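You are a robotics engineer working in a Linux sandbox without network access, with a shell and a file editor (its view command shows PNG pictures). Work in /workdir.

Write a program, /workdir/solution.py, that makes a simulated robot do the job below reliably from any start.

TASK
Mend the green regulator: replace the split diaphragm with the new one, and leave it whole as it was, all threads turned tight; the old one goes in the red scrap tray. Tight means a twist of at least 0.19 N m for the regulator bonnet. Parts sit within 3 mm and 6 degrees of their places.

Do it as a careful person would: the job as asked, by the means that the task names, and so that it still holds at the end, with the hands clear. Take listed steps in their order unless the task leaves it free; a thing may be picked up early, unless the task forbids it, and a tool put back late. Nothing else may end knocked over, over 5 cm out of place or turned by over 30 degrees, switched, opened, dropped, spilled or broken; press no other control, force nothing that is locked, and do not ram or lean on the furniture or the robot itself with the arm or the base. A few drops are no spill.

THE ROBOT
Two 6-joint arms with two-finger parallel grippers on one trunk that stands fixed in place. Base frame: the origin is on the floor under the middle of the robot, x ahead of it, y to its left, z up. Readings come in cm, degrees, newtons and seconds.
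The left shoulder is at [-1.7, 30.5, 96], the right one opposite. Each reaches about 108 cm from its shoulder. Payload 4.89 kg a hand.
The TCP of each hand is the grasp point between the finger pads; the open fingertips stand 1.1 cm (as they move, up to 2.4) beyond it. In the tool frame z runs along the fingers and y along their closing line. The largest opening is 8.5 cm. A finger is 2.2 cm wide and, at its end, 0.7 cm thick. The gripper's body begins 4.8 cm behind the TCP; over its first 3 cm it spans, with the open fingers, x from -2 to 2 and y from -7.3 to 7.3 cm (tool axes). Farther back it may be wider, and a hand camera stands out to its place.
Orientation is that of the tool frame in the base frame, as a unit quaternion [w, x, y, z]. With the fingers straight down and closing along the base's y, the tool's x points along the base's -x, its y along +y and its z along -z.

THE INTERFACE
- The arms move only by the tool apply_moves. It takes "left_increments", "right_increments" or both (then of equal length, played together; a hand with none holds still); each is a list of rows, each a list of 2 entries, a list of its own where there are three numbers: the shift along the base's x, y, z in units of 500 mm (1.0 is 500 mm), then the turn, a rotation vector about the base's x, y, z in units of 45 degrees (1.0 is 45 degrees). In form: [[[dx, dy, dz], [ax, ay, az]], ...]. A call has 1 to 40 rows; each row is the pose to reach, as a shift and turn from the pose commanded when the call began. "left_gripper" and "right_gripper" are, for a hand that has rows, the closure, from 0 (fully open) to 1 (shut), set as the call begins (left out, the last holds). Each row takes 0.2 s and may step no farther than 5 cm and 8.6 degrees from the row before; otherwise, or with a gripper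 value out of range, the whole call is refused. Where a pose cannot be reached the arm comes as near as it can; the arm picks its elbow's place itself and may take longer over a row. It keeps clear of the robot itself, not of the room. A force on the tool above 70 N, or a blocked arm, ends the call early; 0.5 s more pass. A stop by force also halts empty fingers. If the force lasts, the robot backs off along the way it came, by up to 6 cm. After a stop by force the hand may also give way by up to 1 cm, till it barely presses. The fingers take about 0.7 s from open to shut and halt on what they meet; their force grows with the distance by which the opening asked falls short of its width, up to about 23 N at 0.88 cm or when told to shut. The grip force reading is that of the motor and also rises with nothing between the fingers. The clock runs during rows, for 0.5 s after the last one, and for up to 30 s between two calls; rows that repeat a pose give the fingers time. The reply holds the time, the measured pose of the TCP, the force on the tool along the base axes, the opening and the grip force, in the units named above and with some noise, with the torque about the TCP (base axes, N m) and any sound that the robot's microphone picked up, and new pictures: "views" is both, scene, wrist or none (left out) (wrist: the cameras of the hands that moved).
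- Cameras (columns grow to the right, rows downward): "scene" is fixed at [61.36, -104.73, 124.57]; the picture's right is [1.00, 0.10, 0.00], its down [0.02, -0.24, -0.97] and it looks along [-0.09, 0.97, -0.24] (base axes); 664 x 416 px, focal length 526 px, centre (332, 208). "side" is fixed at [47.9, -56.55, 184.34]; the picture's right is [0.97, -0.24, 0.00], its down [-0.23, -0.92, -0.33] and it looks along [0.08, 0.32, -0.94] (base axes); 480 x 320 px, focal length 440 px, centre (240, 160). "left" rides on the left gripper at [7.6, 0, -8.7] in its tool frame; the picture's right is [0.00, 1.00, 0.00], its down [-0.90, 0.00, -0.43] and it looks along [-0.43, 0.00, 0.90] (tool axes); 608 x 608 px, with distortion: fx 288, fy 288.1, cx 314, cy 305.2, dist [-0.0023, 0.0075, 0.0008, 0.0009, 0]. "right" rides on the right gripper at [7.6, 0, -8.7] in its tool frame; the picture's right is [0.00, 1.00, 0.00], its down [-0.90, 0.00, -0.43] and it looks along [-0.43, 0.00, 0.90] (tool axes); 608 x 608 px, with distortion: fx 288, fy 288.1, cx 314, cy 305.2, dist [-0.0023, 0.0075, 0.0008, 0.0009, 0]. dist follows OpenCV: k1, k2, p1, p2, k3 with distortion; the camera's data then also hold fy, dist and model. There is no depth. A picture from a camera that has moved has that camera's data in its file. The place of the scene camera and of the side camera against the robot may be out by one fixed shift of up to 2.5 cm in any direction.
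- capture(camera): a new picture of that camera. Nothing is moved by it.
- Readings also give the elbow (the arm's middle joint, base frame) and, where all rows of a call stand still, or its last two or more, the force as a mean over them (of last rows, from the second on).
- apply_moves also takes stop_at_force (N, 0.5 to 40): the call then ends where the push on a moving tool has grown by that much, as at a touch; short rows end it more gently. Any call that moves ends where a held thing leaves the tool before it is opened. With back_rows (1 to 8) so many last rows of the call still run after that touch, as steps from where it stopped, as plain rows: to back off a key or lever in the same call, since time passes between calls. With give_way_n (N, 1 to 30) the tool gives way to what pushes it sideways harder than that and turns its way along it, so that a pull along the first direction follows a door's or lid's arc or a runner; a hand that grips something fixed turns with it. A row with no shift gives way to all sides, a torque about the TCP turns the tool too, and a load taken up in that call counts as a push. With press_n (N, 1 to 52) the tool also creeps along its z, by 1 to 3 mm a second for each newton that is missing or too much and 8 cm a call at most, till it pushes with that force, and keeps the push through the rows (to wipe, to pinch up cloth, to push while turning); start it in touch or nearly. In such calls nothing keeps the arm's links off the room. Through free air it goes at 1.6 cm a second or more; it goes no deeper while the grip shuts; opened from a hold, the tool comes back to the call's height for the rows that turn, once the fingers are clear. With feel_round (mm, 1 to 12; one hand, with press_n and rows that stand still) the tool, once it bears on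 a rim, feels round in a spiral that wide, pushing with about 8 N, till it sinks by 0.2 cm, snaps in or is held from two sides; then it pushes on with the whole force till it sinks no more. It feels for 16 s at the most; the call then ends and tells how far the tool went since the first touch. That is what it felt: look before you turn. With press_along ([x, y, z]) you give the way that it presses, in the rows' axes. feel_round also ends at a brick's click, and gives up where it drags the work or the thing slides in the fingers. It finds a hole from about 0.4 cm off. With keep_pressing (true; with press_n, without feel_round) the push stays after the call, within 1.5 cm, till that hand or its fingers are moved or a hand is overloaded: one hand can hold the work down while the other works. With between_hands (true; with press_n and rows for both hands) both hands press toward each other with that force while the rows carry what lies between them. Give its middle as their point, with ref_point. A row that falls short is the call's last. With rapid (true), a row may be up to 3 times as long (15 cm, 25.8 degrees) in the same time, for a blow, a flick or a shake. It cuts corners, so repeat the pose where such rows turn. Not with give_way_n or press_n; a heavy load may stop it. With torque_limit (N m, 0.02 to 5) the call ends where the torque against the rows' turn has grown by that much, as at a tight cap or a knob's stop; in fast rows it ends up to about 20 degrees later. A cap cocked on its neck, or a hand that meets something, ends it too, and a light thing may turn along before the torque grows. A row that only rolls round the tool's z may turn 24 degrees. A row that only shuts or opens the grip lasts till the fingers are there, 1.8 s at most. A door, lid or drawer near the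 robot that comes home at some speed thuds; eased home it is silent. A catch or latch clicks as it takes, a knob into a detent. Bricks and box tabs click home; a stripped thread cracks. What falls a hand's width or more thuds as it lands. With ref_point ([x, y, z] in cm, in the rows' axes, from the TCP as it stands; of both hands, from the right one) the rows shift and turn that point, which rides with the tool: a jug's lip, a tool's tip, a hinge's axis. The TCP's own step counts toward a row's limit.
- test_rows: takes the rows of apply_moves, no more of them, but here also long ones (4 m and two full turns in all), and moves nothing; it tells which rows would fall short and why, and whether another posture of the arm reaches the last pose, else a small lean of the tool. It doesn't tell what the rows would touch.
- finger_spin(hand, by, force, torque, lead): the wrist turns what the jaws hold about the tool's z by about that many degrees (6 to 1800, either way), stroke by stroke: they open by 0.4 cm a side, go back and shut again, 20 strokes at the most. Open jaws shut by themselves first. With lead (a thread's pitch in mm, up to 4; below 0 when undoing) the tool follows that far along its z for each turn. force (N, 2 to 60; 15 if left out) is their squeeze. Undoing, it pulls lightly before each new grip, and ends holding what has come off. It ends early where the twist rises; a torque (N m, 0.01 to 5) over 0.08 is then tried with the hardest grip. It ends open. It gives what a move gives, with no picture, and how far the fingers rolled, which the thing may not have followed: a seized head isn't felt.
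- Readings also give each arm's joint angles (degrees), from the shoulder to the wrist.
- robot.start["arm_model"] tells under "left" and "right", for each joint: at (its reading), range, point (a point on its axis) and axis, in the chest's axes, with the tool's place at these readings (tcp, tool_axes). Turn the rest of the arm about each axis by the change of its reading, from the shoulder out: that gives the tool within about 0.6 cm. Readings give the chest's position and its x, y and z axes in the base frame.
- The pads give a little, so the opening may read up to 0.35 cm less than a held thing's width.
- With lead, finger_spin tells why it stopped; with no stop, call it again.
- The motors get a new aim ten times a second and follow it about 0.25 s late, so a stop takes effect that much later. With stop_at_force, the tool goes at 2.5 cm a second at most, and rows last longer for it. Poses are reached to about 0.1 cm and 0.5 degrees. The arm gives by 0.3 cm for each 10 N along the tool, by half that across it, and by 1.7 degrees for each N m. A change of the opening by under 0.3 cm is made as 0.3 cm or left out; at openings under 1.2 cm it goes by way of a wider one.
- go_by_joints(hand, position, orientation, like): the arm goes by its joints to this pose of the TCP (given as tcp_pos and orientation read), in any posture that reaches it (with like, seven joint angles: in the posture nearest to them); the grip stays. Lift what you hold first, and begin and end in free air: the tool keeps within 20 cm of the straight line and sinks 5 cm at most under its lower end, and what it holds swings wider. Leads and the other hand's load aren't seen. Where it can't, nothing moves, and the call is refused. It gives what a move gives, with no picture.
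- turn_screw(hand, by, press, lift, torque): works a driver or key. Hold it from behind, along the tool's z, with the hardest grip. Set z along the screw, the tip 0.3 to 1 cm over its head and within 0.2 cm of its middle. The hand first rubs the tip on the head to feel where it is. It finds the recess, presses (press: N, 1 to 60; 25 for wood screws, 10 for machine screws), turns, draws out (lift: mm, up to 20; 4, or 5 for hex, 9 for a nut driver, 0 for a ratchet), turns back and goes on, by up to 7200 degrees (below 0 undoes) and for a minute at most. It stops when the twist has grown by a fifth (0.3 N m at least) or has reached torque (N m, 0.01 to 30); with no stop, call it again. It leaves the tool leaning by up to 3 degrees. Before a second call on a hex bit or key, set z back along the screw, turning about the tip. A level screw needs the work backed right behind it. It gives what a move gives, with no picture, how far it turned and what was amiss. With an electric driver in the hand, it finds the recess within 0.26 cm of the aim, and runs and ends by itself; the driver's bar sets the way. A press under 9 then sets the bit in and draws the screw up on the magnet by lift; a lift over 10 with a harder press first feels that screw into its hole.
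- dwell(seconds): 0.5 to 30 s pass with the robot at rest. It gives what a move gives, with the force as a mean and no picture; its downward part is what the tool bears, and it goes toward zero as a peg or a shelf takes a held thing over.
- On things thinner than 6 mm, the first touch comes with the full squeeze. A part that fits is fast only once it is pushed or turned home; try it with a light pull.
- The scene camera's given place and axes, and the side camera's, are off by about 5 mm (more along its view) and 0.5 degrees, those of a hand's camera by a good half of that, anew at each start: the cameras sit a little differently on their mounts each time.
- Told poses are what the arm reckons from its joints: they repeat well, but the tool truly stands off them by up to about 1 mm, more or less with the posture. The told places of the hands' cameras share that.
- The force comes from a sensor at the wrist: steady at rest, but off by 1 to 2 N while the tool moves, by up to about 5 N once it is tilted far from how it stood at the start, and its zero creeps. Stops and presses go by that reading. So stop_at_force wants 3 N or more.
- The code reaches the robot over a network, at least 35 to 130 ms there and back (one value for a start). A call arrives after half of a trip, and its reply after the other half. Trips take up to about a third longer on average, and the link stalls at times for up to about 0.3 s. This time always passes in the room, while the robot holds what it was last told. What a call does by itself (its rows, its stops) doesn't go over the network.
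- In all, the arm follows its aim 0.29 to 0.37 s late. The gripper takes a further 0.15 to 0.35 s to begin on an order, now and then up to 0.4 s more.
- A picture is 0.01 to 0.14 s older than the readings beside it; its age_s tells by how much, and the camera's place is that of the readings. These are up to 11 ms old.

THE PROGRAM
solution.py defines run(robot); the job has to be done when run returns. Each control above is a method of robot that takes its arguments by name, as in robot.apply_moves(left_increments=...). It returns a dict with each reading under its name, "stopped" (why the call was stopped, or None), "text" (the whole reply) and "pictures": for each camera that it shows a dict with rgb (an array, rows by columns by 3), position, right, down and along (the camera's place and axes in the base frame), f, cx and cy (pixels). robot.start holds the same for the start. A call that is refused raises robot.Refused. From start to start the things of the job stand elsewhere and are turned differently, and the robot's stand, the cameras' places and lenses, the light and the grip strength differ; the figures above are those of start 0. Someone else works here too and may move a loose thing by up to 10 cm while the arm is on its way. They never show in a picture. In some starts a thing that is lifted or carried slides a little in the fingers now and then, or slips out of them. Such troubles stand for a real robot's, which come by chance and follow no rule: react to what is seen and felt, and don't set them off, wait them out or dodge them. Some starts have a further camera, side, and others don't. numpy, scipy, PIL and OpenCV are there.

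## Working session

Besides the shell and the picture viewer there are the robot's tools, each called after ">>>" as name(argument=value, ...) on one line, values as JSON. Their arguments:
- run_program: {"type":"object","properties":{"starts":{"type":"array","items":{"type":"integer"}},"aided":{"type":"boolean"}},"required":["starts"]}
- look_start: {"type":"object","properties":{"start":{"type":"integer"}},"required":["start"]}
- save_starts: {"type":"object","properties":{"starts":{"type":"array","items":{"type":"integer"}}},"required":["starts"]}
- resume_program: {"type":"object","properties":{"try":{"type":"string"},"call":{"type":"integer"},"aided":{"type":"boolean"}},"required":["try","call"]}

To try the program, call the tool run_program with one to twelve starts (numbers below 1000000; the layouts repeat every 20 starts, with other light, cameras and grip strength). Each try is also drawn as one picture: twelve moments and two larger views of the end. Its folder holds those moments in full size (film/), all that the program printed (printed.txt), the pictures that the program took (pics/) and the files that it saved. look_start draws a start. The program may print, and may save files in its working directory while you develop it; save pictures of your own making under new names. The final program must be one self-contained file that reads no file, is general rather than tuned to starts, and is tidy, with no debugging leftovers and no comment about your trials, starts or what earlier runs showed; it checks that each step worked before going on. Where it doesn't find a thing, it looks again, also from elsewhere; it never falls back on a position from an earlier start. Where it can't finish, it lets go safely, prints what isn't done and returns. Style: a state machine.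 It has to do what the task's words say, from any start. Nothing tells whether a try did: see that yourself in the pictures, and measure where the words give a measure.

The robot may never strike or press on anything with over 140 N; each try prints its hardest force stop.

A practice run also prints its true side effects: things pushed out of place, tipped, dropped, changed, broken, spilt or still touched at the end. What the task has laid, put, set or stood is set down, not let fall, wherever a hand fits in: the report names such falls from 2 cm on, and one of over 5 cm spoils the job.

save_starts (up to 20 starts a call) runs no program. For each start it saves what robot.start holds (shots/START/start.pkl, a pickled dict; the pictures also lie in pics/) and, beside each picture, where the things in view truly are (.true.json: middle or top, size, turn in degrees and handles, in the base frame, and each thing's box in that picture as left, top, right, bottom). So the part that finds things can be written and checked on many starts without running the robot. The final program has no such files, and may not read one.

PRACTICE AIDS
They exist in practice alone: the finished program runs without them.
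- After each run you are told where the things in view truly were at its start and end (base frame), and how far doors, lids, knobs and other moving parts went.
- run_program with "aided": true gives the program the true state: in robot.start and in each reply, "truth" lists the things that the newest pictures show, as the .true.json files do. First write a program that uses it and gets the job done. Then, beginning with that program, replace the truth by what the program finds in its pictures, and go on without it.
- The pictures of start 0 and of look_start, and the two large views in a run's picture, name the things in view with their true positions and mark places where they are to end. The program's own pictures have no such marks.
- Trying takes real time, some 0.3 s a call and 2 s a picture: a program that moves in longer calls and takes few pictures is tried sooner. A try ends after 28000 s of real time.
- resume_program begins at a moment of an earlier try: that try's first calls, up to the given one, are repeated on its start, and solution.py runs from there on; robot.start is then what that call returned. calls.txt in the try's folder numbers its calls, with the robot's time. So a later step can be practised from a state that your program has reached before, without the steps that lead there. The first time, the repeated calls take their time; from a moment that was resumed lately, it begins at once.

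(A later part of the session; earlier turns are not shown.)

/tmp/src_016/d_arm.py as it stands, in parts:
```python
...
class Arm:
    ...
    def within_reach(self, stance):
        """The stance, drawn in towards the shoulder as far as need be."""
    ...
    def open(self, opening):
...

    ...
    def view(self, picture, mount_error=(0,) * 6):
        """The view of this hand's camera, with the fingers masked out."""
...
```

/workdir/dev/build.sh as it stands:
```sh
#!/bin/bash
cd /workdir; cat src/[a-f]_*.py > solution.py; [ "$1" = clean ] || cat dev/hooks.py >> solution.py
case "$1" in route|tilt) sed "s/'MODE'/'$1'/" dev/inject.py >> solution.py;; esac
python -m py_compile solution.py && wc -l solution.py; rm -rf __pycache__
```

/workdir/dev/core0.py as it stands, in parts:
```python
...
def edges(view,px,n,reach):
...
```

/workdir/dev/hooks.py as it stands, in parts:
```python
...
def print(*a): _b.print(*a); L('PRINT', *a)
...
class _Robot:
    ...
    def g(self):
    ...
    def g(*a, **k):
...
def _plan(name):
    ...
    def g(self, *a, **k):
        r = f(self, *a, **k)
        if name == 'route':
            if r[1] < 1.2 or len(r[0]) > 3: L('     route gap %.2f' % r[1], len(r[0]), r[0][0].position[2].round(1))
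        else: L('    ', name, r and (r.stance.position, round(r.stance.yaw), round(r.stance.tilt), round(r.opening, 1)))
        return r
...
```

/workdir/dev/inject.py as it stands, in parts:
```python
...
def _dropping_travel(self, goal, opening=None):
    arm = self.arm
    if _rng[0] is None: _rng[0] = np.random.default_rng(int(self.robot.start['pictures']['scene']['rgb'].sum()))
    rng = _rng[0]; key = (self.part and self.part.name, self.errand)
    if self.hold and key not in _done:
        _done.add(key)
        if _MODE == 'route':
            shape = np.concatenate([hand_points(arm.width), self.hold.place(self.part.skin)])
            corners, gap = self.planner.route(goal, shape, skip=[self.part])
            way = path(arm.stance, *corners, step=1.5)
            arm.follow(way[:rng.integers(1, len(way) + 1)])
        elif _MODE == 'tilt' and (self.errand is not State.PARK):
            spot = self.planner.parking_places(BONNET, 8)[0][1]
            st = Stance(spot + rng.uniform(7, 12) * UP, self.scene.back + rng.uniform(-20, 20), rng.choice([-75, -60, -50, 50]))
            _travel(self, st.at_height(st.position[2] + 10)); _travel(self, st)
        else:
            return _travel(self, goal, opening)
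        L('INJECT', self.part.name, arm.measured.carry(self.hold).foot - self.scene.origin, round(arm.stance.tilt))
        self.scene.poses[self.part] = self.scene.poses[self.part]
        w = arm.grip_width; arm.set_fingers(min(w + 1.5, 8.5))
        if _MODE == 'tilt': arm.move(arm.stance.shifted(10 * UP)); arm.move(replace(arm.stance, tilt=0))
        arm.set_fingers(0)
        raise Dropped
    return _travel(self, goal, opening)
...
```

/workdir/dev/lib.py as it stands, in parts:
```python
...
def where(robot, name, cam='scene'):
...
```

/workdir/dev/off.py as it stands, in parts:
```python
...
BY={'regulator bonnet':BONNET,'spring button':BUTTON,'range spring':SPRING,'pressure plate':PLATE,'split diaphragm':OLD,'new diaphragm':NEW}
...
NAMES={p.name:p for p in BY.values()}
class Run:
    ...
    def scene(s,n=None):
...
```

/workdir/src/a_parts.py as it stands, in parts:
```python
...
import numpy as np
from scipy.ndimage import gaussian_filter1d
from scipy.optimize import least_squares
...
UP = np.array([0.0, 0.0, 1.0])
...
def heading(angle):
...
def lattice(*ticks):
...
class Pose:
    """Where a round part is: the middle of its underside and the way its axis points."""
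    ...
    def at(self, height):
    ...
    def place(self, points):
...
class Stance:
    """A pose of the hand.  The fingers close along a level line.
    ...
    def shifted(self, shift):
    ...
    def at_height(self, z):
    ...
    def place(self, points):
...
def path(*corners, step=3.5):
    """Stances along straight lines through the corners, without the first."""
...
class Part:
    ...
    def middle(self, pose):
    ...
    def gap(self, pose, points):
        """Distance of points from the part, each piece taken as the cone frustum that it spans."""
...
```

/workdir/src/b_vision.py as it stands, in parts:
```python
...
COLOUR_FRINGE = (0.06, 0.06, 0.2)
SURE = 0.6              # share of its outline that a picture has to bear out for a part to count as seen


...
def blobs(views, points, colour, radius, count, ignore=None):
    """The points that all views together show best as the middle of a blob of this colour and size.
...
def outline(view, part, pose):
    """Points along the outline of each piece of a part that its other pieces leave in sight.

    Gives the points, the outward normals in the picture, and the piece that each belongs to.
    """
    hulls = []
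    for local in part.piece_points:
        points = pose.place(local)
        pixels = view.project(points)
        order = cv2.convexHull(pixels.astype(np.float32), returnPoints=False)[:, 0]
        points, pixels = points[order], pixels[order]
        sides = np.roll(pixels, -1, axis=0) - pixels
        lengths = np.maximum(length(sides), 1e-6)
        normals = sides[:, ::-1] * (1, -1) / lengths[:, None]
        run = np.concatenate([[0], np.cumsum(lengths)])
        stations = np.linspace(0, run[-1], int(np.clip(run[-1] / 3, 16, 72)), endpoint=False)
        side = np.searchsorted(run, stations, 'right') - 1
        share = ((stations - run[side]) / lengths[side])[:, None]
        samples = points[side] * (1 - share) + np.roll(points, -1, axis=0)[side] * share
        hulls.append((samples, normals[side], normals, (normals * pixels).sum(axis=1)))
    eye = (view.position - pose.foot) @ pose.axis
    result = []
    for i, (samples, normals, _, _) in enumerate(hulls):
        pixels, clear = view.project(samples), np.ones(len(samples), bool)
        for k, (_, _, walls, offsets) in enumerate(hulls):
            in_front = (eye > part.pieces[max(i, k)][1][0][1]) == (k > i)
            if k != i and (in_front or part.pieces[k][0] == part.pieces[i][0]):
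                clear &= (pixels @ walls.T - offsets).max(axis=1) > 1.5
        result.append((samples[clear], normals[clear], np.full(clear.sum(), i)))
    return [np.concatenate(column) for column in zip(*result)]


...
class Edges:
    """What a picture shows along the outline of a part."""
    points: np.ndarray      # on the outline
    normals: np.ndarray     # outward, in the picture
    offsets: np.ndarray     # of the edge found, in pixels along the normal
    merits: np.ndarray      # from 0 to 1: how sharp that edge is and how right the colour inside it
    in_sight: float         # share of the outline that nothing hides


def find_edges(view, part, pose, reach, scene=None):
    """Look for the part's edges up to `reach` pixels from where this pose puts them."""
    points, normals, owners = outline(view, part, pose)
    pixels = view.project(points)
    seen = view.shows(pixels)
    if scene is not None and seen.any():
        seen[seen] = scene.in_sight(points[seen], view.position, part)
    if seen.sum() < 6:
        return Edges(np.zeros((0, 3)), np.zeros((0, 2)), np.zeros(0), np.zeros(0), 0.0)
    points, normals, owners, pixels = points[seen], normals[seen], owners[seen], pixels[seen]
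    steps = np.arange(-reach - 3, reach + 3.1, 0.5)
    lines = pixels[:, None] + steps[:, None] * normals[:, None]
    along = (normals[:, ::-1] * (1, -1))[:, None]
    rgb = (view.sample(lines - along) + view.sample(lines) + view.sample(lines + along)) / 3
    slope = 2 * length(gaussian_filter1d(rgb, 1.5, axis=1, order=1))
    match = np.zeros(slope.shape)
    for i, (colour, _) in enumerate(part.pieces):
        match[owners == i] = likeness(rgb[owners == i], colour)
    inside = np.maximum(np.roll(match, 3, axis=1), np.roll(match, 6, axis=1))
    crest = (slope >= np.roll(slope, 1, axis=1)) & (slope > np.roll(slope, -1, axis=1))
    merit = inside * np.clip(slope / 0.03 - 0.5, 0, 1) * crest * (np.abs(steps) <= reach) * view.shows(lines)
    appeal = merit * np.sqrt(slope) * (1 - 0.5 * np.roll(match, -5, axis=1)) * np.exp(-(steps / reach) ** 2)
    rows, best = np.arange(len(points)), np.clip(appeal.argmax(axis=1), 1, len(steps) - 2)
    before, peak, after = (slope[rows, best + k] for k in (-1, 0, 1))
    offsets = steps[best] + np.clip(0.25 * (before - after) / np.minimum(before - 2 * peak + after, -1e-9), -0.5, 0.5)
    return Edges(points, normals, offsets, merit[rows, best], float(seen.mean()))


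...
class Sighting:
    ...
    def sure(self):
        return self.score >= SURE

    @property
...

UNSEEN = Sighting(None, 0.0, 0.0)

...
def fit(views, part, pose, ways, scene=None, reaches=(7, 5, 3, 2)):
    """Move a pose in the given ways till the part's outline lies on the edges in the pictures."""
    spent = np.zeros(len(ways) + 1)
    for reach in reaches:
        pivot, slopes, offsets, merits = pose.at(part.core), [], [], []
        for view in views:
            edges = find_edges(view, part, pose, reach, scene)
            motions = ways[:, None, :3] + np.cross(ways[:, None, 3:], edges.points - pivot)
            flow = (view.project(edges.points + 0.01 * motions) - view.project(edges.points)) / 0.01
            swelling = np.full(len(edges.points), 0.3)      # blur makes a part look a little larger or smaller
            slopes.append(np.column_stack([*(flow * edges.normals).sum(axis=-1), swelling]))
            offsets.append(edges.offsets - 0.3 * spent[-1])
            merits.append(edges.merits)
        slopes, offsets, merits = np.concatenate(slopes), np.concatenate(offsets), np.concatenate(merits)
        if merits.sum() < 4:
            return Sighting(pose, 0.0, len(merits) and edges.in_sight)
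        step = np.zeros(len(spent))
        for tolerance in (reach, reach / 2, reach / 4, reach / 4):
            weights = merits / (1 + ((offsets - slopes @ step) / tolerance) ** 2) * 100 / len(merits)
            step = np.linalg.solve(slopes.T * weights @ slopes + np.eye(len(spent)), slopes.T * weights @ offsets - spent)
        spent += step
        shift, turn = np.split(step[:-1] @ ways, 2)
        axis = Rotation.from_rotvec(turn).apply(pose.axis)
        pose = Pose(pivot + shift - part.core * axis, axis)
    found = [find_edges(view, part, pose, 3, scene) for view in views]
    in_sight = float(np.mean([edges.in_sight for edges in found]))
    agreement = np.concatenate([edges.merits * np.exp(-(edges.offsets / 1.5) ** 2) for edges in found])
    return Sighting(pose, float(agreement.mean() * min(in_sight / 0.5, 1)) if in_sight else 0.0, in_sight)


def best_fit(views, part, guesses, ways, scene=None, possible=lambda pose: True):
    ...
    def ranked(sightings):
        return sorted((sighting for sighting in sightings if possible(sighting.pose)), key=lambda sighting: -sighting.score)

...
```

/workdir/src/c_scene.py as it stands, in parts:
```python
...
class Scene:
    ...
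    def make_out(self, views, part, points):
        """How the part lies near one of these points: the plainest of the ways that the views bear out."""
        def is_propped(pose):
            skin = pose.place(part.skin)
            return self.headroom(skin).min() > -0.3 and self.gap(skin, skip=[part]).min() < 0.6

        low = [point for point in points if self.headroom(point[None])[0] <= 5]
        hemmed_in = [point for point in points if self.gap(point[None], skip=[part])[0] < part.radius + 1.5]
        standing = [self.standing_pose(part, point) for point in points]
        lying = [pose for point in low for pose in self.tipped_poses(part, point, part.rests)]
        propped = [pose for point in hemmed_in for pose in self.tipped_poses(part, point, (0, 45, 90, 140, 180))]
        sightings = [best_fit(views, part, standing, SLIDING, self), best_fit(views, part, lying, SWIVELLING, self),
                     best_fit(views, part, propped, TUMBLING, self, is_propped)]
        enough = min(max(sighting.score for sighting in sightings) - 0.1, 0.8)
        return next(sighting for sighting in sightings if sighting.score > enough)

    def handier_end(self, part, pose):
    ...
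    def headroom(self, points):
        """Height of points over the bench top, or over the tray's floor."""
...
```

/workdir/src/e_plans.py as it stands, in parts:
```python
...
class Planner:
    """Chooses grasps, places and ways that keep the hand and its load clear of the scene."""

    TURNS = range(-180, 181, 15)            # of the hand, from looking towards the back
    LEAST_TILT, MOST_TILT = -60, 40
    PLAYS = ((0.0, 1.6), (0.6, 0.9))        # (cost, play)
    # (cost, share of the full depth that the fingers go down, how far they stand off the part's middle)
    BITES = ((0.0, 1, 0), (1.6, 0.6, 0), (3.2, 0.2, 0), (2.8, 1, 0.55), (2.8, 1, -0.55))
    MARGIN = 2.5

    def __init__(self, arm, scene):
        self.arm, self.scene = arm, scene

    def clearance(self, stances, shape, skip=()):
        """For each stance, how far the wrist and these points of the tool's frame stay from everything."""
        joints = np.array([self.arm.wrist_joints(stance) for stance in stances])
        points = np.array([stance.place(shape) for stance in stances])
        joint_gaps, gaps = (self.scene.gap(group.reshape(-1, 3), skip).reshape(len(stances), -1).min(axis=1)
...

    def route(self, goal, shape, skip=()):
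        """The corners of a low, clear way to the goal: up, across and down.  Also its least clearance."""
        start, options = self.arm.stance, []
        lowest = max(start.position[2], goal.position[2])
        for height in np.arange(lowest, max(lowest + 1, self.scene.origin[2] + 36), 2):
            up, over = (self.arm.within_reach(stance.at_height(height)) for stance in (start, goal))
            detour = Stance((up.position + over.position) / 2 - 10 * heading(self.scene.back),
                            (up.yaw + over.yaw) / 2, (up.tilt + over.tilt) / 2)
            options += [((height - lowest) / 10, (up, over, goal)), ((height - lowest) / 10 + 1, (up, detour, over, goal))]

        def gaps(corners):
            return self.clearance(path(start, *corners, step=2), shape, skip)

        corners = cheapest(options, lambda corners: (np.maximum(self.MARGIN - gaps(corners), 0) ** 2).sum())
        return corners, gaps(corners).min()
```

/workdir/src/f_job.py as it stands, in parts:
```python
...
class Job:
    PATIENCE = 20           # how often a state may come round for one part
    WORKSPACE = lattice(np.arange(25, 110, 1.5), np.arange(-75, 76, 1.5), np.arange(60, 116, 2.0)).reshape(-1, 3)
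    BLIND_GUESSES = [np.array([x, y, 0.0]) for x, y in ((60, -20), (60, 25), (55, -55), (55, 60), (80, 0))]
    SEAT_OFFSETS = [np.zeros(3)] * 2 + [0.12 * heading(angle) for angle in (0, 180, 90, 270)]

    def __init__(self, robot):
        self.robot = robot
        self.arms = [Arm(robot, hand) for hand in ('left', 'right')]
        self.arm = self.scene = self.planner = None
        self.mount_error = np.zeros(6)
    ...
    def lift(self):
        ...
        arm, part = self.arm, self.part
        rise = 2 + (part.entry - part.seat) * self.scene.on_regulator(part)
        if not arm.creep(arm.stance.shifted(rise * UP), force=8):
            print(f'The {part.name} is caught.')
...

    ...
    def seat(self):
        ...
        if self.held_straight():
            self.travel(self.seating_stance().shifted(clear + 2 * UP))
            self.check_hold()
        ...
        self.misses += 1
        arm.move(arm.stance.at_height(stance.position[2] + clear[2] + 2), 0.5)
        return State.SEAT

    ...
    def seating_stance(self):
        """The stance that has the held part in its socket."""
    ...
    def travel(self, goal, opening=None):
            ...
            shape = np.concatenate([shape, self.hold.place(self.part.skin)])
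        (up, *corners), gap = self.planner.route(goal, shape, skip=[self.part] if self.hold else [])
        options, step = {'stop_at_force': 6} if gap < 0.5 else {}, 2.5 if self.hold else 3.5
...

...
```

>>> run_program(starts=[40,41,42,44,46,47], aided=true)

```text
start 40: the program ran to its end; ended at 360 s after 178 calls; force stops 0; side effects: mend button on the floor; picture: runs/017_start40/film.png
truly, at the start (base frame, cm): new diaphragm middle [48.9, -16.0, 91.2], turned -149.0 degrees; regulator bonnet middle [63.5, -21.4, 101.5], turned -45.0 degrees; red scrap tray top [74.0, -37.9, 90.4], turned -66.0 degrees; regulator leaflet middle [74.8, -9.0, 103.3], turned -45.0 degrees
truly, at the end (base frame, cm): new diaphragm middle [48.9, -16.0, 91.2], turned -149.0 degrees; pressure plate middle [63.5, -21.4, 99.7], turned -45.0 degrees; range spring middle [63.5, -21.4, 100.9], turned -45.0 degrees; spring button middle [15.5, 25.8, 0.8], turned -159.0 degrees; regulator bonnet middle [52.0, -10.8, 92.7], turned 8.0 degrees; split diaphragm middle [63.5, -21.4, 100.0], turned -45.0 degrees; red scrap tray top [74.0, -37.9, 90.4], turned -66.0 degrees
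The bonnet slipped out of the fingers.
The spring button slipped out of the fingers.
Cannot go on: the spring button is not to be seen.
Not done: laying the old diaphragm in the tray, fitting the new diaphragm, fitting the pressure plate, fitting the range spring, fitting the spring button, fitting the bonnet, tightening the bonnet.
pics 43 calls 178 cpu 41 extra {('FIND', 'bonnet'): 1, ('FIND', 'spring bu'): 1}

start 41: the program ran to its end; ended at 362 s after 160 calls; force stops 0; side effects: none; picture: runs/017_start41/film.png
truly, at the start (base frame, cm): new diaphragm middle [64.5, 37.9, 91.2], turned 24.0 degrees; regulator bonnet middle [74.1, 31.7, 101.5], turned -45.0 degrees; red scrap tray top [90.8, 13.0, 90.4], turned -30.0 degrees
truly, at the end (base frame, cm): new diaphragm middle [64.5, 37.9, 91.2], turned 24.0 degrees; pressure plate middle [74.1, 31.7, 99.7], turned -44.0 degrees; range spring middle [55.8, 39.1, 91.6], turned -43.0 degrees; spring button middle [79.6, 20.2, 90.8], turned -14.0 degrees; regulator bonnet middle [55.8, 48.0, 92.6], turned -27.0 degrees; split diaphragm middle [74.1, 31.7, 100.0], turned -45.0 degrees; red scrap tray top [90.8, 13.0, 90.4], turned -30.0 degrees
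The bonnet slipped out of the fingers.
The spring button slipped out of the fingers.
The range spring slipped out of the fingers.
The pressure plate slipped out of the fingers.
Cannot go on: the hand cannot get at the pressure plate.
Not done: laying the old diaphragm in the tray, fitting the new diaphragm, fitting the pressure plate, fitting the range spring, fitting the spring button, fitting the bonnet, tightening the bonnet.
pics 34 calls 160 cpu 37 extra {('FIND', 'bonnet'): 1, ('FIND', 'spring bu'): 1, ('FIND', 'range spr'): 1, ('FIND', 'pressure '): 1}

start 42: the program ran to its end; ended at 756 s after 394 calls; force stops 0; side effects: mend diaphragm on the floor; picture: runs/017_start42/film.png
truly, at the start (base frame, cm): new diaphragm middle [45.5, -1.9, 91.2], turned 158.0 degrees; regulator bonnet middle [67.0, -17.8, 101.5], turned -45.0 degrees; red scrap tray top [82.4, -40.6, 90.4], turned -50.0 degrees; red scrap tray middle [82.4, -40.6, 91.5], turned -50.0 degrees
truly, at the end (base frame, cm): new diaphragm middle [96.1, -115.2, 1.2], turned -133.0 degrees; pressure plate middle [53.5, -14.3, 90.7], turned -154.0 degrees; range spring middle [59.9, -7.9, 91.6], turned -45.0 degrees; spring button middle [53.5, 6.4, 90.8], turned 65.0 degrees; regulator bonnet middle [51.6, -6.5, 92.9], turned 60.0 degrees; split diaphragm middle [82.1, -40.5, 91.6], turned -106.0 degrees; red scrap tray top [82.4, -40.6, 90.4], turned -50.0 degrees
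The bonnet slipped out of the fingers.
The spring button slipped out of the fingers.
The range spring slipped out of the fingers.
The pressure plate slipped out of the fingers.
The split diaphragm slipped out of the fingers.
The new diaphragm slipped out of the fingers.
Cannot go on: the new diaphragm is not to be seen.
Not done: fitting the new diaphragm, fitting the pressure plate, fitting the range spring, fitting the spring button, fitting the bonnet, tightening the bonnet.
pics 98 calls 394 cpu 112 extra {('FIND', 'bonnet'): 1, ('FIND', 'spring bu'): 1, ('FIND', 'range spr'): 1, ('FIND', 'pressure '): 3, ('FIND', 'split dia'): 1, ('FIND', 'new diaph'): 1}

start 44: the program ran to its end; ended at 315 s after 159 calls; force stops 0; side effects: mend bonnet on the floor; picture: runs/017_start44/film.png
truly, at the start (base frame, cm): new diaphragm middle [55.5, -23.3, 91.2], turned -41.0 degrees; regulator bonnet middle [67.0, -24.9, 101.5], turned -45.0 degrees; red scrap tray top [72.9, -39.9, 90.4], turned -50.0 degrees
truly, at the end (base frame, cm): new diaphragm middle [55.5, -23.3, 91.2], turned -41.0 degrees; pressure plate middle [67.1, -24.9, 99.7], turned -45.0 degrees; range spring middle [67.0, -24.9, 100.9], turned -47.0 degrees; spring button middle [67.0, -24.9, 102.6], turned -38.0 degrees; regulator bonnet middle [26.4, 3.5, 2.9], turned 101.0 degrees; split diaphragm middle [67.0, -24.9, 100.0], turned -45.0 degrees; red scrap tray top [72.9, -39.9, 90.4], turned -50.0 degrees
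The bonnet slipped out of the fingers.
Cannot go on: the bonnet is not to be seen.
Not done: laying the old diaphragm in the tray, fitting the new diaphragm, fitting the pressure plate, fitting the range spring, fitting the spring button, fitting the bonnet, tightening the bonnet.
pics 36 calls 159 cpu 41 extra {('FIND', 'bonnet'): 1}

start 46: the program ran to its end; ended at 380 s after 181 calls; force stops 0; side effects: mend button on the floor; picture: runs/017_start46/film.png
truly, at the start (base frame, cm): new diaphragm middle [50.9, -10.3, 91.2], turned -100.0 degrees; regulator bonnet middle [63.5, -21.4, 101.5], turned -45.0 degrees; red scrap tray top [80.6, -37.0, 90.4], turned -41.0 degrees; regulator leaflet middle [70.3, -2.7, 103.3], turned -44.0 degrees
truly, at the end (base frame, cm): new diaphragm middle [50.9, -10.3, 91.2], turned -100.0 degrees; pressure plate middle [63.5, -21.4, 99.7], turned -45.0 degrees; range spring middle [63.5, -21.4, 100.9], turned -45.0 degrees; regulator bonnet middle [42.2, -2.8, 92.6], turned -34.0 degrees; split diaphragm middle [63.5, -21.4, 100.0], turned -45.0 degrees; red scrap tray top [80.6, -37.0, 90.4], turned -41.0 degrees
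The bonnet slipped out of the fingers.
The spring button slipped out of the fingers.
Cannot go on: the spring button is not to be seen.
Not done: laying the old diaphragm in the tray, fitting the new diaphragm, fitting the pressure plate, fitting the range spring, fitting the spring button, fitting the bonnet, tightening the bonnet.
pics 43 calls 181 cpu 48 extra {('FIND', 'bonnet'): 1, ('FIND', 'spring bu'): 1}

start 47: the program ran to its end; ended at 788 s after 431 calls; force stops 0; side effects: none; picture: runs/017_start47/film.png
truly, at the start (base frame, cm): new diaphragm middle [55.2, -22.4, 91.2], turned 88.0 degrees; regulator bonnet middle [67.0, -24.9, 101.5], turned -45.0 degrees; red scrap tray top [82.9, -45.5, 90.4], turned -20.0 degrees
truly, at the end (base frame, cm): new diaphragm middle [67.0, -24.9, 100.0], turned 91.0 degrees; pressure plate middle [67.1, -24.9, 99.7], turned 31.0 degrees; range spring middle [67.1, -24.9, 100.9], turned -166.0 degrees; regulator bonnet middle [52.4, -11.2, 92.9], turned 151.0 degrees; split diaphragm middle [82.8, -45.9, 91.6], turned 81.0 degrees; red scrap tray top [82.9, -45.6, 90.4], turned -20.0 degrees
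The bonnet slipped out of the fingers.
The spring button slipped out of the fingers.
The range spring slipped out of the fingers.
The pressure plate slipped out of the fingers.
The split diaphragm slipped out of the fingers.
The new diaphragm slipped out of the fingers.
The pressure plate slipped out of the fingers.
The range spring slipped out of the fingers.
The spring button slipped out of the fingers.
Cannot go on: the hand cannot get at the spring button.
Not done: fitting the spring button, fitting the bonnet, tightening the bonnet.
pics 101 calls 431 cpu 78 extra {('FIND', 'bonnet'): 1, ('FIND', 'spring bu'): 2, ('FIND', 'range spr'): 3, ('FIND', 'pressure '): 2, ('FIND', 'split dia'): 1, ('SEAT', 'new diaph'): 2, ('FIND', 'new diaph'): 1, ('SEAT', 'pressure '): 2, ('SEAT', 'range spr'): 3}
```

```bash
cd /workdir && for s in 40 41 42 44 46 47; do echo "#### $s $(grep origin runs/017_start$s/log.txt | cut -c1-45)"; python - <<EOF
import re,numpy as np
L=open('/workdir/runs/017_start$s/log.txt').read().split('\n')
o=np.array([float(x) for x in re.search(r'origin \[(.*?)\]','\n'.join(L))[1].split()])
R=np.array([[.7071,-.7071,0],[.7071,.7071,0],[0,0,1]])
for i,l in enumerate(L):
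    if l.startswith('INJECT'):
        name=l[7:l.index('[')-1]; p=np.array([float(x) for x in re.search(r'\[(.*?)\]',l)[1].split()])
        t=next((m for m in L[i:] if 'truth' in m and name in m),None); f=[m for m in L[i:i+120] if 'found' in m][:1]
        q=(R@(np.array(eval(re.search(r'(\[.*?\])',t)[1]))-o)).round(1) if t else None
        print(name,(R@p).round(1),'->',q,t and re.search(r'tilt \d+',t)[0],'|',f and f[0][-40:])
EOF
done
```

```text
#### 40    origin [ 63.49 -21.34  89.95] back 44.0 mo
bonnet [-15.5  -1.1  16.2] -> [-15.6  -0.7   2.8] tilt 2 |  51.94 -10.85  90.04] [0.01 0.02 1.  ] 1
spring button [-20.2   0.3  16.5] -> [-67.3  -0.6 -89.2] tilt 0 | []
#### 41    origin [74.15 31.7  89.99] back 44.0 mount
bonnet [-24.   -1.6  13.4] -> [-24.5  -1.4   2.6] tilt 0 |   found [55.9  48.   89.99] [0. 0. 1.] 0
spring button [12.  -4.2  5.3] -> [12.  -4.3  0.8] tilt 0 |   found [79.61 20.24 89.99] [0. 0. 1.] 0
range spring [-18.1  -7.6   8.1] -> [-18.2  -7.7   1.6] tilt 0 |   found [55.9  39.14 89.99] [0. 0. 1.] 0
pressure plate [ 0.  -0.  15.3] -> None None | .15 31.68 99.25] [ 0.    0.01 -1.  ] 179
#### 42    origin [ 66.93 -17.72  89.93] back 45.0 mo
bonnet [-5.  -0.7 16.1] -> [-22.3  -3.5   2.9] tilt 175 | .74 -4.47 95.25] [-0.08  0.04 -1.  ] 175
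spring button [-1.3  0.2 16.5] -> [-26.6   7.6   0.9] tilt 180 | nd [53.36  6.49 91.53] [ 0.  0. -1.] 180
range spring [-0.   0.1 14.2] -> [-11.9   2.    1.7] tilt 0 | ound [ 66.98 -17.74  99.13] [0. 0. 1.] 0
pressure plate [ 2.7 -0.9 15.2] -> [ 2.5 -0.9 10.4] tilt 14 | 5 -20.07  99.78] [ 0.12 -0.23 -0.97] 165
split diaphragm [ 8.2 -1.7 14.1] -> [15.4 -6.9  1.3] tilt 0 | ound [ 72.8  -33.4   89.93] [0. 0. 1.] 0
new diaphragm [-2.1 -5.  24.5] -> [ 89.6 -48.3 -88.7] tilt 0 | []
#### 44    origin [ 66.99 -24.94  89.99] back 45.0 mo
bonnet [-2.5 -0.3 16.3] -> [-48.7  -8.6 -87.1] tilt 118 | []
#### 46    origin [ 63.53 -21.33  90.07] back 45.0 mo
bonnet [-28.   -1.9   2.5] -> [-28.2  -2.    2.5] tilt 0 |   found [42.23 -2.8  90.07] [0. 0. 1.] 0
spring button [-3.8 -2.3 16.4] -> None None | []
#### 47    origin [ 67.   -24.9   89.98] back 45.0 mo
bonnet [-18.8  -0.   16.2] -> [-20.   -0.6   2.9] tilt 117 | 5 -10.46  94.06] [ 0.83 -0.29 -0.47] 118
spring button [-12.    2.   15.1] -> [-12.3   2.    1.1] tilt 49 | 09 -15.23  90.56] [-0.55  0.55  0.63] 51
range spring [ 6.7  1.2 15.2] -> [23.5  4.9  1.2] tilt 90 | 84 -36.6   91.17] [-0.48 -0.87 -0.  ] 90
pressure plate [-17.3   7.2  15.2] -> [-17.3   7.4   0.7] tilt 0 |   found [59.96 -7.54 89.98] [0. 0. 1.] 0
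split diaphragm [17.7 -2.5 14.1] -> [16.5 -2.8  3.3] tilt 60 | 64 -38.99  92.68] [-0.81  0.29  0.5 ] 60
new diaphragm [-10.2  -6.6   7.8] -> [ 0.1  0.1 12.8] tilt 0 | ound [ 55.16 -22.4   89.98] [0. 0. 1.] 0
pressure plate [-17.3   7.3  12.3] -> [-17.1   7.6   0.7] tilt 0 |   found [60.28 -7.41 89.98] [0. 0. 1.] 0
range spring [16.6  3.4 25.9] -> [21.1  3.9  1.2] tilt 90 | 84 -35.96  91.17] [-0.71 -0.7   0.  ] 90
spring button [-19.9   7.6  18.3] -> [-18.8  15.1   1.1] tilt 47 | 4.85 -0.05 90.56] [-0.29 -0.72  0.63] 51
```

```bash
cd /workdir && python - <<'EOF'
import re,glob
for f in sorted(glob.glob('runs/01[56]*/log.txt')):
    T=open(f).read().split('== ')
    out=[]
    for b in T:
        if re.match('park|seat|scrap',b):
            z=[float(x) for x in re.findall(r"mv .*?\[[\d.]+, [-\d.]+, ([\d.]+)\] F",b)[:3]]
            if z: out.append(f'{b[:2]}{b.split()[1][0]}{b.split()[2][0]}:{max(z)-90:.0f}')
    print(f[5:16],' '.join(out))
EOF
grep -n -B22 "INJECT new" runs/017_start42/log.txt | cut -c1-150 | tail -14
```

```text
015_start20 pabc:22 pasb:19 pars:19 papp:18 scsd:17 send:17 sepp:18 sers:19 sesb:19 sebc:21
015_start21 pabc:21 pasb:19 pars:19 papp:18 scsd:17 send:16 sepp:18 sepp:16 sers:19 sesb:19 sebc:21
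015_start22 pabc:22 pasb:20 pars:19 papp:18 scsd:17 send:16 sepp:18 sers:19 sesb:20 sebc:21
015_start23 pabc:22 pasb:20 pars:19 papp:18 scsd:17 send:16 sepp:18 sers:19 sesb:19 sebc:21
015_start24 pabc:22 pasb:20 pars:19 papp:18 scsd:17 send:17 sepp:18 sers:19 sesb:20 sebc:21
015_start25 pabc:22 pasb:19 pars:19 papp:18 scsd:17
015_start26 pabc:22 pasb:20 pars:19 papp:18 scsd:17 send:16 sepp:18 sers:19 sers:19 sesb:19 sebc:21
015_start27 pabc:22 pasb:20 pars:19 papp:18 scsd:17 send:17 sepp:18 sepp:16 sers:19 sesb:19 sebc:21
015_start28 pabc:22 pasb:19 pars:19 papp:18 scsd:17 send:16 sepp:18 sepp:16 sers:19 sers:19 sesb:19 sebc:21
015_start29 pabc:22 pasb:19 pars:19 papp:18 scsd:17 send:17 sepp:18 sers:19 sesb:20 sebc:21
015_start30 pabc:22 pasb:19 pars:19 papp:18 scsd:17 send:16 sepp:18 sepp:16 sepp:16 sepp:16 sers:19 sesb:19 sebc:21
015_start31 pabc:22 pasb:20 pars:19 papp:18 scsd:17 send:16 sepp:18 sepp:16 sers:19 sesb:20 sebc:21
016_start25 pabc:22 pasb:20 pars:19 papp:18 scsd:17 send:16 sepp:18 sepp:16 sers:19 sesb:20 sebc:21
016_start32 pabc:22 pasb:20 pars:19 papp:18 scsd:17 send:16 sepp:18 sers:19 sesb:19 sebc:21
016_start33 pabc:22 pasb:20 pars:19 papp:18 scsd:17 send:16 sepp:18 sers:19 sesb:20 sebc:21
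016_start34 pabc:22 pasb:20 pars:19 papp:18 scsd:17 send:17 sepp:18 sers:19 sesb:20 sebc:21
016_start35 pabc:22 pasb:20 pars:19 papp:18 scsd:17 send:16 sepp:18 sers:19 sesb:19 sebc:21
016_start36 pabc:22 pasb:19 pars:19 papp:18 scsd:17 send:16 sepp:14 sepp:18 sepp:16 sers:19 sesb:19 sebc:21
016_start37 pabc:22 pasb:20 pars:19 papp:18 scsd:17 send:16 sepp:18 sepp:18 sepp:16 sepp:16 sepp:16 sers:19 sesb:19 sebc:21
016_start38 pabc:22 pasb:20 pars:19 papp:18 scsd:17 send:16 sepp:18 sepp:16 sers:19 sesb:20 sebc:21
016_start39 pabc:22 pasb:20 pars:19 papp:18 scsd:17 send:16 sepp:18 sepp:16 sers:19 sers:19 pars:19 sers:19 sesb:20 sebc:21
016_start43 pabc:22 pasb:20 pars:19 papp:18 scsd:17 send:17 sepp:18 sers:19 sesb:20 sebc:21
016_start45 pabc:22 pasb:20 pars:19 papp:18 scsd:17 send:16 sepp:18 sers:19 sesb:20 sebc:21
016_start63 pabc:22 pasb:20 pars:19 papp:18 scsd:17 send:16 sepp:18 sers:19 sesb:19 sebc:21
494-     mv 304 t 581.8 n 7 {'stop_at': 4} [44.73, -1.1, 92.9] F [0.5, 1.5, 0.8] Tz -0.06 w 2.55 j7 90.1 
495-   pic 71 call 305 [44.73 -1.1  92.9 ] -45 30
496-     fit new diaphragm [45.44 -1.78 89.93] tilt 0 score 0.65 vis 0.75 err [-0.06  0.12 -0.07]
497-     mv 306 t 583.7 n 3 {'right_g': 1.0} [44.73, -1.11, 92.93] F [0.4, 1.1, 0.9] Tz -0.01 w 0.95 j7 90.1 
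498-   cpu 7.0
499-== lift new diaphragm call 306
500-     mv 307 t 585.3 n 4 {'stop_at': 8} [44.76, -1.11, 95.0] F [0.7, 1.3, -0.7] Tz -0.09 w 0.95 j7 90.1 
501-== seat new diaphragm call 307
502-== park new diaphragm call 307
503-     release (array([ 70.48, -31.14,  92.93]), 45, 30, 2.5)
504-     route gap -1.36 3 117.4
505-     mv 308 t 591.6 n 24  [53.34, -11.09, 117.44] F [0.7, 1.3, -0.7] Tz -0.08 w 0.95 j7 38.5 
506-     mv 309 t 594.0 n 8  [60.93, -19.99, 117.44] F [0.5, 0.3, -1.4] Tz 0.02 w 0.95 j7 -3.5 
507:INJECT new diaphragm [-5.03 -2.07 24.51] 30
```

```bash
cd /workdir && python - <<'EOF'
def sub(f, a, b):
    s=open(f).read(); assert s.count(a)==1,(f,a,s.count(a)); open(f,'w').write(s.replace(a,b))
A,B,C,D,E,F=['src/'+n for n in ('a_parts.py','b_vision.py','c_scene.py','d_arm.py','e_plans.py','f_job.py')]
s=open(E).read(); i=s.index('    def route(')
s=s[:i]+'''    def skim(self, track, shape, skip, margin):
        """The stances of a track, each raised till it and its neighbours have this margin."""
        heights = np.array([stance.position[2] for stance in track])
        heights += np.maximum(self.CRUISING_HEIGHT - np.array([self.scene.headroom(stance.place(shape)).min()
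                                                               for stance in track]), 0)
        tight = np.arange(len(track))
        while len(tight):
            stances = [self.arm.within_reach(track[i].at_height(heights[i])) for i in tight]
            lack = margin - self.clearance(stances, shape, skip)
            heights[tight] += np.where(lack > 0, np.maximum(lack, 0.5), 0)
            tight = tight[(lack > 0) & (heights[tight] < self.scene.origin[2] + 35)]
        return [self.arm.within_reach(stance.at_height(height))
                for stance, height in zip(track, maximum_filter1d(heights, 3))]

    def route(self, goal, shape, load=None):
        """The corners of a clear way to the goal, and its least clearance.

        A load is carried low, so that it would not fall far.
        """
        start, skip, margin = self.arm.stance, [load], self.LOADED_MARGIN if load else self.MARGIN
        ends = [stance.at_height((min if load else max)(start.position[2], goal.position[2])) for stance in (start, goal)]
        midway = Stance((ends[0].position + ends[1].position) / 2, (start.yaw + goal.yaw) / 2, (start.tilt + goal.tilt) / 2)
        options = []
        for detour in (0, 10):
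            track = ends[:1] + path(ends[0], midway.shifted(-detour * heading(self.scene.back)), ends[1], step=2)
            corners = self.skim(track, shape, skip, margin) + [goal]
            gaps = self.clearance(path(start, *corners, step=2), shape, skip)
            cost = (np.maximum(margin - gaps, 0) ** 2).sum() + (max(corner.position[2] for corner in corners) + detour) / 10
            options.append((cost, corners, gaps.min()))
        return min(options, key=lambda option: option[0])[1:]
'''
open(E,'w').write(s)
sub(E,"    MARGIN = 2.5\n","    MARGIN, LOADED_MARGIN = 2.5, 1.4\n    CRUISING_HEIGHT = 5.5                   # clears any of the loose parts\n")
sub(A,"import gaussian_filter1d","import gaussian_filter1d, maximum_filter1d")
sub(F,"self.planner.route(goal, shape, skip=[self.part] if self.hold else [])","self.planner.route(goal, shape, self.part if self.hold else None)")
sub(F,"rise = 2 + (part.entry","rise = self.HOVER + (part.entry")
sub(F,"self.seating_stance().shifted(clear + 2 * UP)","self.seating_stance().shifted(clear + self.HOVER * UP)")
sub(F,"stance.position[2] + clear[2] + 2)","stance.position[2] + clear[2] + self.HOVER)")
sub(F,"    WORKSPACE = ","    HOVER = 1.5             # how far a held part is raised beyond what it has to clear\n    WORKSPACE = ")
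sub('dev/inject.py',"self.planner.route(goal, shape, skip=[self.part])","self.planner.route(goal, shape, self.part)")
sub('dev/hooks.py',"if r[1] < 1.2 or len(r[0]) > 3: L('     route gap %.2f' % r[1], len(r[0]), r[0][0].position[2].round(1))","if r[1] < 1.2 or _J[0].hold: L('     route gap %.2f' % r[1], len(r[0]), 'z', *[round(c.position[2] - 90) for c in r[0]])")
# evidence
sub(B,'''    Gives the points, the outward normals in the picture, and the piece that each belongs to.
''','''    Gives the points, the outward normals in the picture, the pixels that each stands for and its piece.
''')
sub(B,"hulls.append((samples, normals[side], normals, (normals * pixels).sum(axis=1)))","hulls.append((samples, normals[side], stations[1], normals, (normals * pixels).sum(axis=1)))")
sub(B,"for i, (samples, normals, _, _) in enumerate(hulls):","for i, (samples, normals, spacing, _, _) in enumerate(hulls):")
sub(B,"for k, (_, _, walls, offsets) in enumerate(hulls):","for k, (*_, walls, offsets) in enumerate(hulls):")
sub(B,"result.append((samples[clear], normals[clear], np.full(clear.sum(), i)))","result.append((samples[clear], normals[clear], np.full(clear.sum(), spacing), np.full(clear.sum(), i)))")
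sub(B,'''    offsets: np.ndarray     # of the edge''','''    spans: np.ndarray       # the stretch of the outline that each stands for, in pixels
    offsets: np.ndarray     # of the edge''')
sub(B,"points, normals, owners = outline(view, part, pose)","points, normals, spans, owners = outline(view, part, pose)")
sub(B,"np.zeros((0, 2)), np.zeros(0), np.zeros(0), 0.0)","np.zeros((0, 2)), *np.zeros((3, 0)), 0.0)")
sub(B,"return Edges(points, normals, offsets,","return Edges(points, normals, spans[seen], offsets,")
sub(B,'''    in_sight: float

    @property
    def sure''','''    in_sight: float
    evidence: float = 0.0   # length of the outline that they bear out, less an allowance for the rest

    @property
    def sure''')
sub(B,'''    return Sighting(pose, float(agreement.mean() * min(in_sight / 0.5, 1)) if in_sight else 0.0, in_sight)
''','''    evidence = (agreement - 0.4) @ np.concatenate([edges.spans for edges in found])
    return Sighting(pose, float(agreement.mean() * min(in_sight / 0.5, 1)) if in_sight else 0.0, in_sight, evidence)
''')
EOF
cat > dev/t16.py <<'EOF'
# all hypotheses for every examine in the given runs
from off import *
import re
def truth_of(l,part): return next((t for n,t in l['truth'].items() if BY.get(n) is part),None)
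for name in sorted(os.path.basename(d) for p in sys.argv[1:] for d in glob.glob('/workdir/runs/'+p)):
    log=open(f'/workdir/runs/{name}/log.txt').read().split('== '); r=None
    for b in log:
        if not b.startswith('find') or 'found' not in b: continue
        r=r or Run(name); ns=[int(x) for x in re.findall(r'pic (\d+) call',b)][-3:]
        l=r.L[ns[-1]-1]; part=NAMES[l['part']]; sc=r.scene(ns[-1]); V=[r.view(n,sc) for n in ns]
        f=re.search(r'found \[(.*?)\] \[(.*?)\]',b); rough=Pose(np.array(f[1].split(),float),np.array(f[2].split(),float))
        nearby=part.middle(rough)+lattice(*[np.arange(-3,3.1,0.3)]*3).reshape(-1,3)
        pts=blobs(V,nearby[sc.headroom(nearby)>0],part.colour,part.radius,1)+[rough.at(part.core)]
        got=[]; _bf=globals().setdefault('_bf',best_fit)
        def best_fit(*a,**k): s=_bf(*a,**k); got.append(s); return s
        s=sc.make_out(V,part,pts); t=truth_of(l,part)
        print(name[4:],ns[-1],part.name[:9].ljust(9),'true',t and (t['tilt'],t['centre'][2]),'|',' | '.join(f'{"*" if g is s else ""}{g.pose.tilt:.0f} z{part.middle(g.pose)[2]:.1f} s{g.score:.2f} e{g.evidence:.0f}' if g.pose else '-' for g in got),flush=True)
        best_fit=_bf
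        if name=='015_start25': break
EOF
cd dev && time python t16.py '017*' '016*' '013*'
```

```text
start3 39 pressure  true (0, 90.7) | 
start5 41 bonnet    true (0, 92.6) | 
start32 48 spring bu true (0, 90.8) | 
start34 38 pressure  true (0, 90.7) | 
start35 48 spring bu true (0, 90.8) | 
start36 25 pressure  true (0, 99.7) | 
start36 46 pressure  true (0, 90.7) | 
start37 39 pressure  true (0, 90.7) | 
start39 45 range spr true (90, 91.2) | 
start40 13 bonnet    true (2, 92.7) | 
start41 13 bonnet    true (0, 92.6) | 
start41 20 spring bu true (0, 90.8) | 
start41 27 range spr true (0, 91.6) | 
start41 34 pressure  true (0, 99.7) | 
start42 16 bonnet    true (175, 92.8) | 
start42 23 spring bu true (180, 90.8) | 
start42 30 range spr true (0, 100.9) | 
start42 41 pressure  true (14, 100.3) | 
start42 48 pressure  true (14, 100.3) | 
start42 56 pressure  true (180, 90.7) | 
start42 63 split dia true (0, 91.2) | 
start46 13 bonnet    true (0, 92.6) | 
start47 13 bonnet    true (117, 92.9) | 
start47 20 spring bu true (49, 91.1) | 
start47 27 range spr true (90, 91.2) | 
start47 34 pressure  true (0, 90.7) | 
start47 41 split dia true (60, 93.3) | 
start47 53 new diaph true (0, 91.2) | 
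start47 65 pressure  true (0, 90.7) | 
start47 77 range spr true (90, 91.2) | 
start47 85 range spr true (0, 91.6) | 
start47 101 spring bu true (47, 91.1) | 
real	1m37.831s
user	1m34.703s
sys	0m1.808s
```

```bash
cd /workdir/dev && python - <<'EOF'
s=open('t16.py').read()
s=s.replace("import re\n","import re,off\n_bf=off.best_fit; got=[]\ndef _w(*a,**k): s=_bf(*a,**k); got.append(s); return s\noff.best_fit=_w\n")
s=s.replace("""        got=[]; _bf=globals().setdefault('_bf',best_fit)
        def best_fit(*a,**k): s=_bf(*a,**k); got.append(s); return s
""","        got.clear()\n").replace("        best_fit=_bf\n","")
open('t16.py','w').write(s)
EOF
time python t16.py '017*' '016*' '013*'
```

```text
start3 39 pressure  true (0, 90.7) | *0 z90.6 s0.88 e427 | 142 z90.9 s0.44 e28 | -
start5 41 bonnet    true (0, 92.6) | *0 z92.5 s0.91 e648 | 118 z92.8 s0.20 e-255 | -
start32 48 spring bu true (0, 90.8) | *0 z90.8 s0.88 e219 | 51 z91.1 s0.69 e121 | -
start34 38 pressure  true (0, 90.7) | *0 z90.7 s0.80 e371 | 142 z90.9 s0.34 e-39 | -
start35 48 spring bu true (0, 90.8) | *0 z90.7 s0.93 e227 | 51 z91.0 s0.72 e123 | -
start36 25 pressure  true (0, 99.7) | 0 z99.6 s0.77 e354 | - | *180 z98.6 s0.93 e351
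start36 46 pressure  true (0, 90.7) | *0 z90.6 s0.87 e454 | 142 z90.9 s0.38 e-12 | -
start37 39 pressure  true (0, 90.7) | *0 z90.6 s0.85 e408 | 142 z90.9 s0.43 e22 | -
start39 45 range spr true (90, 91.2) | 0 z91.7 s0.38 e-11 | *90 z91.2 s0.70 e157 | -
start40 13 bonnet    true (2, 92.7) | 0 z92.5 s0.72 e347 | 118 z92.8 s0.18 e-238 | *1 z92.6 s0.90 e651
start41 13 bonnet    true (0, 92.6) | *0 z92.6 s0.89 e603 | 118 z92.9 s0.16 e-296 | -
start41 20 spring bu true (0, 90.8) | *0 z90.8 s0.95 e236 | 51 z91.1 s0.73 e137 | -
start41 27 range spr true (0, 91.6) | *0 z91.6 s0.91 e232 | 90 z91.2 s0.35 e-27 | -
start41 34 pressure  true (0, 99.7) | 0 z99.7 s0.79 e359 | - | *180 z98.6 s0.93 e330
start42 16 bonnet    true (175, 92.8) | 0 z92.5 s0.32 e-49 | 180 z92.5 s0.69 e350 | *175 z92.7 s0.92 e620
start42 23 spring bu true (180, 90.8) | 0 z90.7 s0.39 e-5 | *180 z90.7 s0.81 e172 | -
start42 30 range spr true (0, 100.9) | *0 z100.8 s0.93 e247 | - | 180 z100.8 s0.96 e260
start42 41 pressure  true (14, 100.3) | 0 z99.6 s0.42 e16 | - | *165 z99.1 s0.91 e321
start42 48 pressure  true (14, 100.3) | 0 z99.6 s0.47 e53 | - | *165 z99.1 s0.90 e304
start42 56 pressure  true (180, 90.7) | 0 z90.6 s0.27 e-122 | *180 z90.6 s0.93 e355 | -
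start42 63 split dia true (0, 91.2) | *0 z91.1 s0.87 e527 | 142 z91.1 s0.33 e-63 | -
start46 13 bonnet    true (0, 92.6) | *0 z92.7 s0.87 e599 | 118 z92.9 s0.19 e-270 | -
start47 13 bonnet    true (117, 92.9) | 0 z92.6 s0.23 e-175 | *118 z92.8 s0.79 e411 | -
start47 20 spring bu true (49, 91.1) | 0 z90.8 s0.56 e70 | *51 z91.1 s0.92 e209 | -
start47 27 range spr true (90, 91.2) | 0 z91.6 s0.49 e46 | *90 z91.2 s0.76 e172 | -
start47 34 pressure  true (0, 90.7) | *0 z90.7 s0.84 e399 | 142 z90.9 s0.37 e-21 | 0 z90.6 s0.85 e407
start47 41 split dia true (60, 93.3) | 0 z91.6 s0.22 e-154 | 142 z91.5 s0.29 e-92 | *60 z93.3 s0.71 e327
start47 53 new diaph true (0, 91.2) | *0 z91.2 s0.92 e604 | 142 z91.2 s0.27 e-112 | -
start47 65 pressure  true (0, 90.7) | *0 z90.7 s0.85 e367 | 142 z90.9 s0.40 e-2 | 1 z90.6 s0.86 e374
start47 77 range spr true (90, 91.2) | 0 z91.6 s0.39 e-3 | *90 z91.2 s0.70 e161 | -
start47 85 range spr true (0, 91.6) | *0 z91.6 s0.92 e249 | 90 z91.2 s0.39 e-7 | -
start47 101 spring bu true (47, 91.1) | 0 z90.8 s0.52 e26 | *51 z91.1 s0.62 e38 | -
real	1m36.694s
user	1m34.805s
sys	0m1.574s
```

```bash
cd /workdir && python - <<'EOF'
def sub(f, a, b):
    s=open(f).read(); assert s.count(a)==1,(f,a,s.count(a)); open(f,'w').write(s.replace(a,b))
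A,B,C,D,E,F=['src/'+n for n in ('a_parts.py','b_vision.py','c_scene.py','d_arm.py','e_plans.py','f_job.py')]
sub(B,"        return sorted((sighting for sighting in sightings if possible(sighting.pose)), key=lambda sighting: -sighting.score)",
"        return sorted((found for found in sightings if possible(found.pose)), key=lambda found: -found.evidence)")
sub(B,"    evidence: float = 0.0   # length","    evidence: float         # length")
sub(B,"UNSEEN = Sighting(None, 0.0, 0.0)","UNSEEN = Sighting(None, 0.0, 0.0, -np.inf)")
sub(B,"return Sighting(pose, 0.0, len(merits) and edges.in_sight)","return Sighting(pose, 0.0, len(merits) and edges.in_sight, -np.inf)")
sub(B,"    evidence = (agreement - 0.4) @ np.concatenate([edges.spans for edges in found])\n    return Sighting(pose, float(agreement.mean() * min(in_sight / 0.5, 1)) if in_sight else 0.0, in_sight, evidence)",
"    score = float(agreement.mean() * min(in_sight / 0.5, 1)) if in_sight else 0.0\n    return Sighting(pose, score, in_sight, (agreement - 0.4) @ np.concatenate([edges.spans for edges in found]))")
sub(B,"        return self.score >= SURE\n","        return self.score >= 0.6 or self.score >= 0.48 and self.pose.tilt > 30\n")
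sub(B,"SURE = 0.6              # share of its outline that a picture has to bear out for a part to count as seen\n","")
sub(B,'''    @property
    def sure(self):
''','''    @property
    def sure(self):
        """Whether the part counts as seen; one that has fallen over shows a less even outline."""
''')
sub(C,'''            skin = pose.place(part.skin)
            return self.headroom(skin).min() > -0.3 and self.gap(skin, skip=[part]).min() < 0.6
''','''            skin = pose.place(part.skin)
            deepest = -3 if part.layer == 0 else -0.4       # a diaphragm may dip into the open body
            return self.headroom(skin).min() > -0.3 and deepest < self.gap(skin, skip=[part]).min() < 0.6
''')
sub(C,'''        enough = min(max(sighting.score for sighting in sightings) - 0.1, 0.8)
        return next(sighting for sighting in sightings if sighting.score > enough)
''','''        enough = 0.85 * max(sighting.evidence for sighting in sightings)
        return next((sighting for sighting in sightings if sighting.evidence > enough), UNSEEN)
''')
EOF
grep -n SURE src/*.py; cd dev; time python t16.py '017*' '016_start3[69]' 
```

```text
start36 25 pressure  true (0, 99.7) | *0 z99.6 s0.77 e354 | - | 0 z99.7 s0.82 e408
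start36 46 pressure  true (0, 90.7) | *0 z90.6 s0.87 e454 | 142 z90.9 s0.38 e-12 | -
start39 45 range spr true (90, 91.2) | 0 z91.7 s0.38 e-11 | *90 z91.2 s0.70 e157 | -
start40 13 bonnet    true (2, 92.7) | 0 z92.5 s0.72 e347 | 118 z92.8 s0.18 e-238 | *1 z92.6 s0.90 e651
start41 13 bonnet    true (0, 92.6) | *0 z92.6 s0.89 e603 | 118 z92.9 s0.16 e-296 | -
start41 20 spring bu true (0, 90.8) | *0 z90.8 s0.95 e236 | 51 z91.1 s0.73 e137 | -
start41 27 range spr true (0, 91.6) | *0 z91.6 s0.91 e232 | 90 z91.2 s0.35 e-27 | -
start41 34 pressure  true (0, 99.7) | *0 z99.7 s0.79 e359 | - | 1 z99.7 s0.80 e371
start42 16 bonnet    true (175, 92.8) | 0 z92.5 s0.32 e-49 | 180 z92.5 s0.69 e350 | *175 z92.7 s0.92 e620
start42 23 spring bu true (180, 90.8) | 0 z90.7 s0.39 e-5 | *180 z90.7 s0.81 e172 | -
start42 30 range spr true (0, 100.9) | *0 z100.8 s0.93 e247 | - | 180 z100.8 s0.96 e260
start42 41 pressure  true (14, 100.3) | 0 z99.6 s0.42 e16 | - | *15 z100.2 s0.86 e431
start42 48 pressure  true (14, 100.3) | 0 z99.6 s0.47 e53 | - | *15 z100.2 s0.86 e418
start42 56 pressure  true (180, 90.7) | 0 z90.6 s0.27 e-122 | *180 z90.6 s0.93 e355 | -
start42 63 split dia true (0, 91.2) | *0 z91.1 s0.87 e527 | 142 z91.1 s0.36 e-31 | -
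start46 13 bonnet    true (0, 92.6) | *0 z92.7 s0.87 e599 | 118 z92.9 s0.19 e-270 | -
start47 13 bonnet    true (117, 92.9) | 0 z92.6 s0.23 e-175 | *118 z92.8 s0.79 e411 | -
start47 20 spring bu true (49, 91.1) | 0 z90.8 s0.56 e70 | *51 z91.1 s0.92 e209 | -
start47 27 range spr true (90, 91.2) | 0 z91.6 s0.49 e46 | *90 z91.2 s0.76 e172 | -
start47 34 pressure  true (0, 90.7) | *0 z90.7 s0.84 e399 | 142 z90.9 s0.37 e-21 | 0 z90.6 s0.85 e407
start47 41 split dia true (60, 93.3) | 0 z91.6 s0.22 e-154 | 142 z91.5 s0.29 e-92 | *60 z93.3 s0.71 e327
start47 53 new diaph true (0, 91.2) | *0 z91.2 s0.92 e604 | 142 z91.2 s0.27 e-112 | -
start47 65 pressure  true (0, 90.7) | *0 z90.7 s0.85 e367 | 142 z90.9 s0.40 e-2 | 1 z90.6 s0.86 e374
start47 77 range spr true (90, 91.2) | 0 z91.6 s0.39 e-3 | *90 z91.2 s0.70 e161 | -
start47 85 range spr true (0, 91.6) | *0 z91.6 s0.92 e249 | 90 z91.2 s0.39 e-7 | -
start47 101 spring bu true (47, 91.1) | 0 z90.8 s0.52 e26 | *51 z91.1 s0.62 e38 | -
real	1m23.444s
user	1m21.975s
sys	0m1.325s
```

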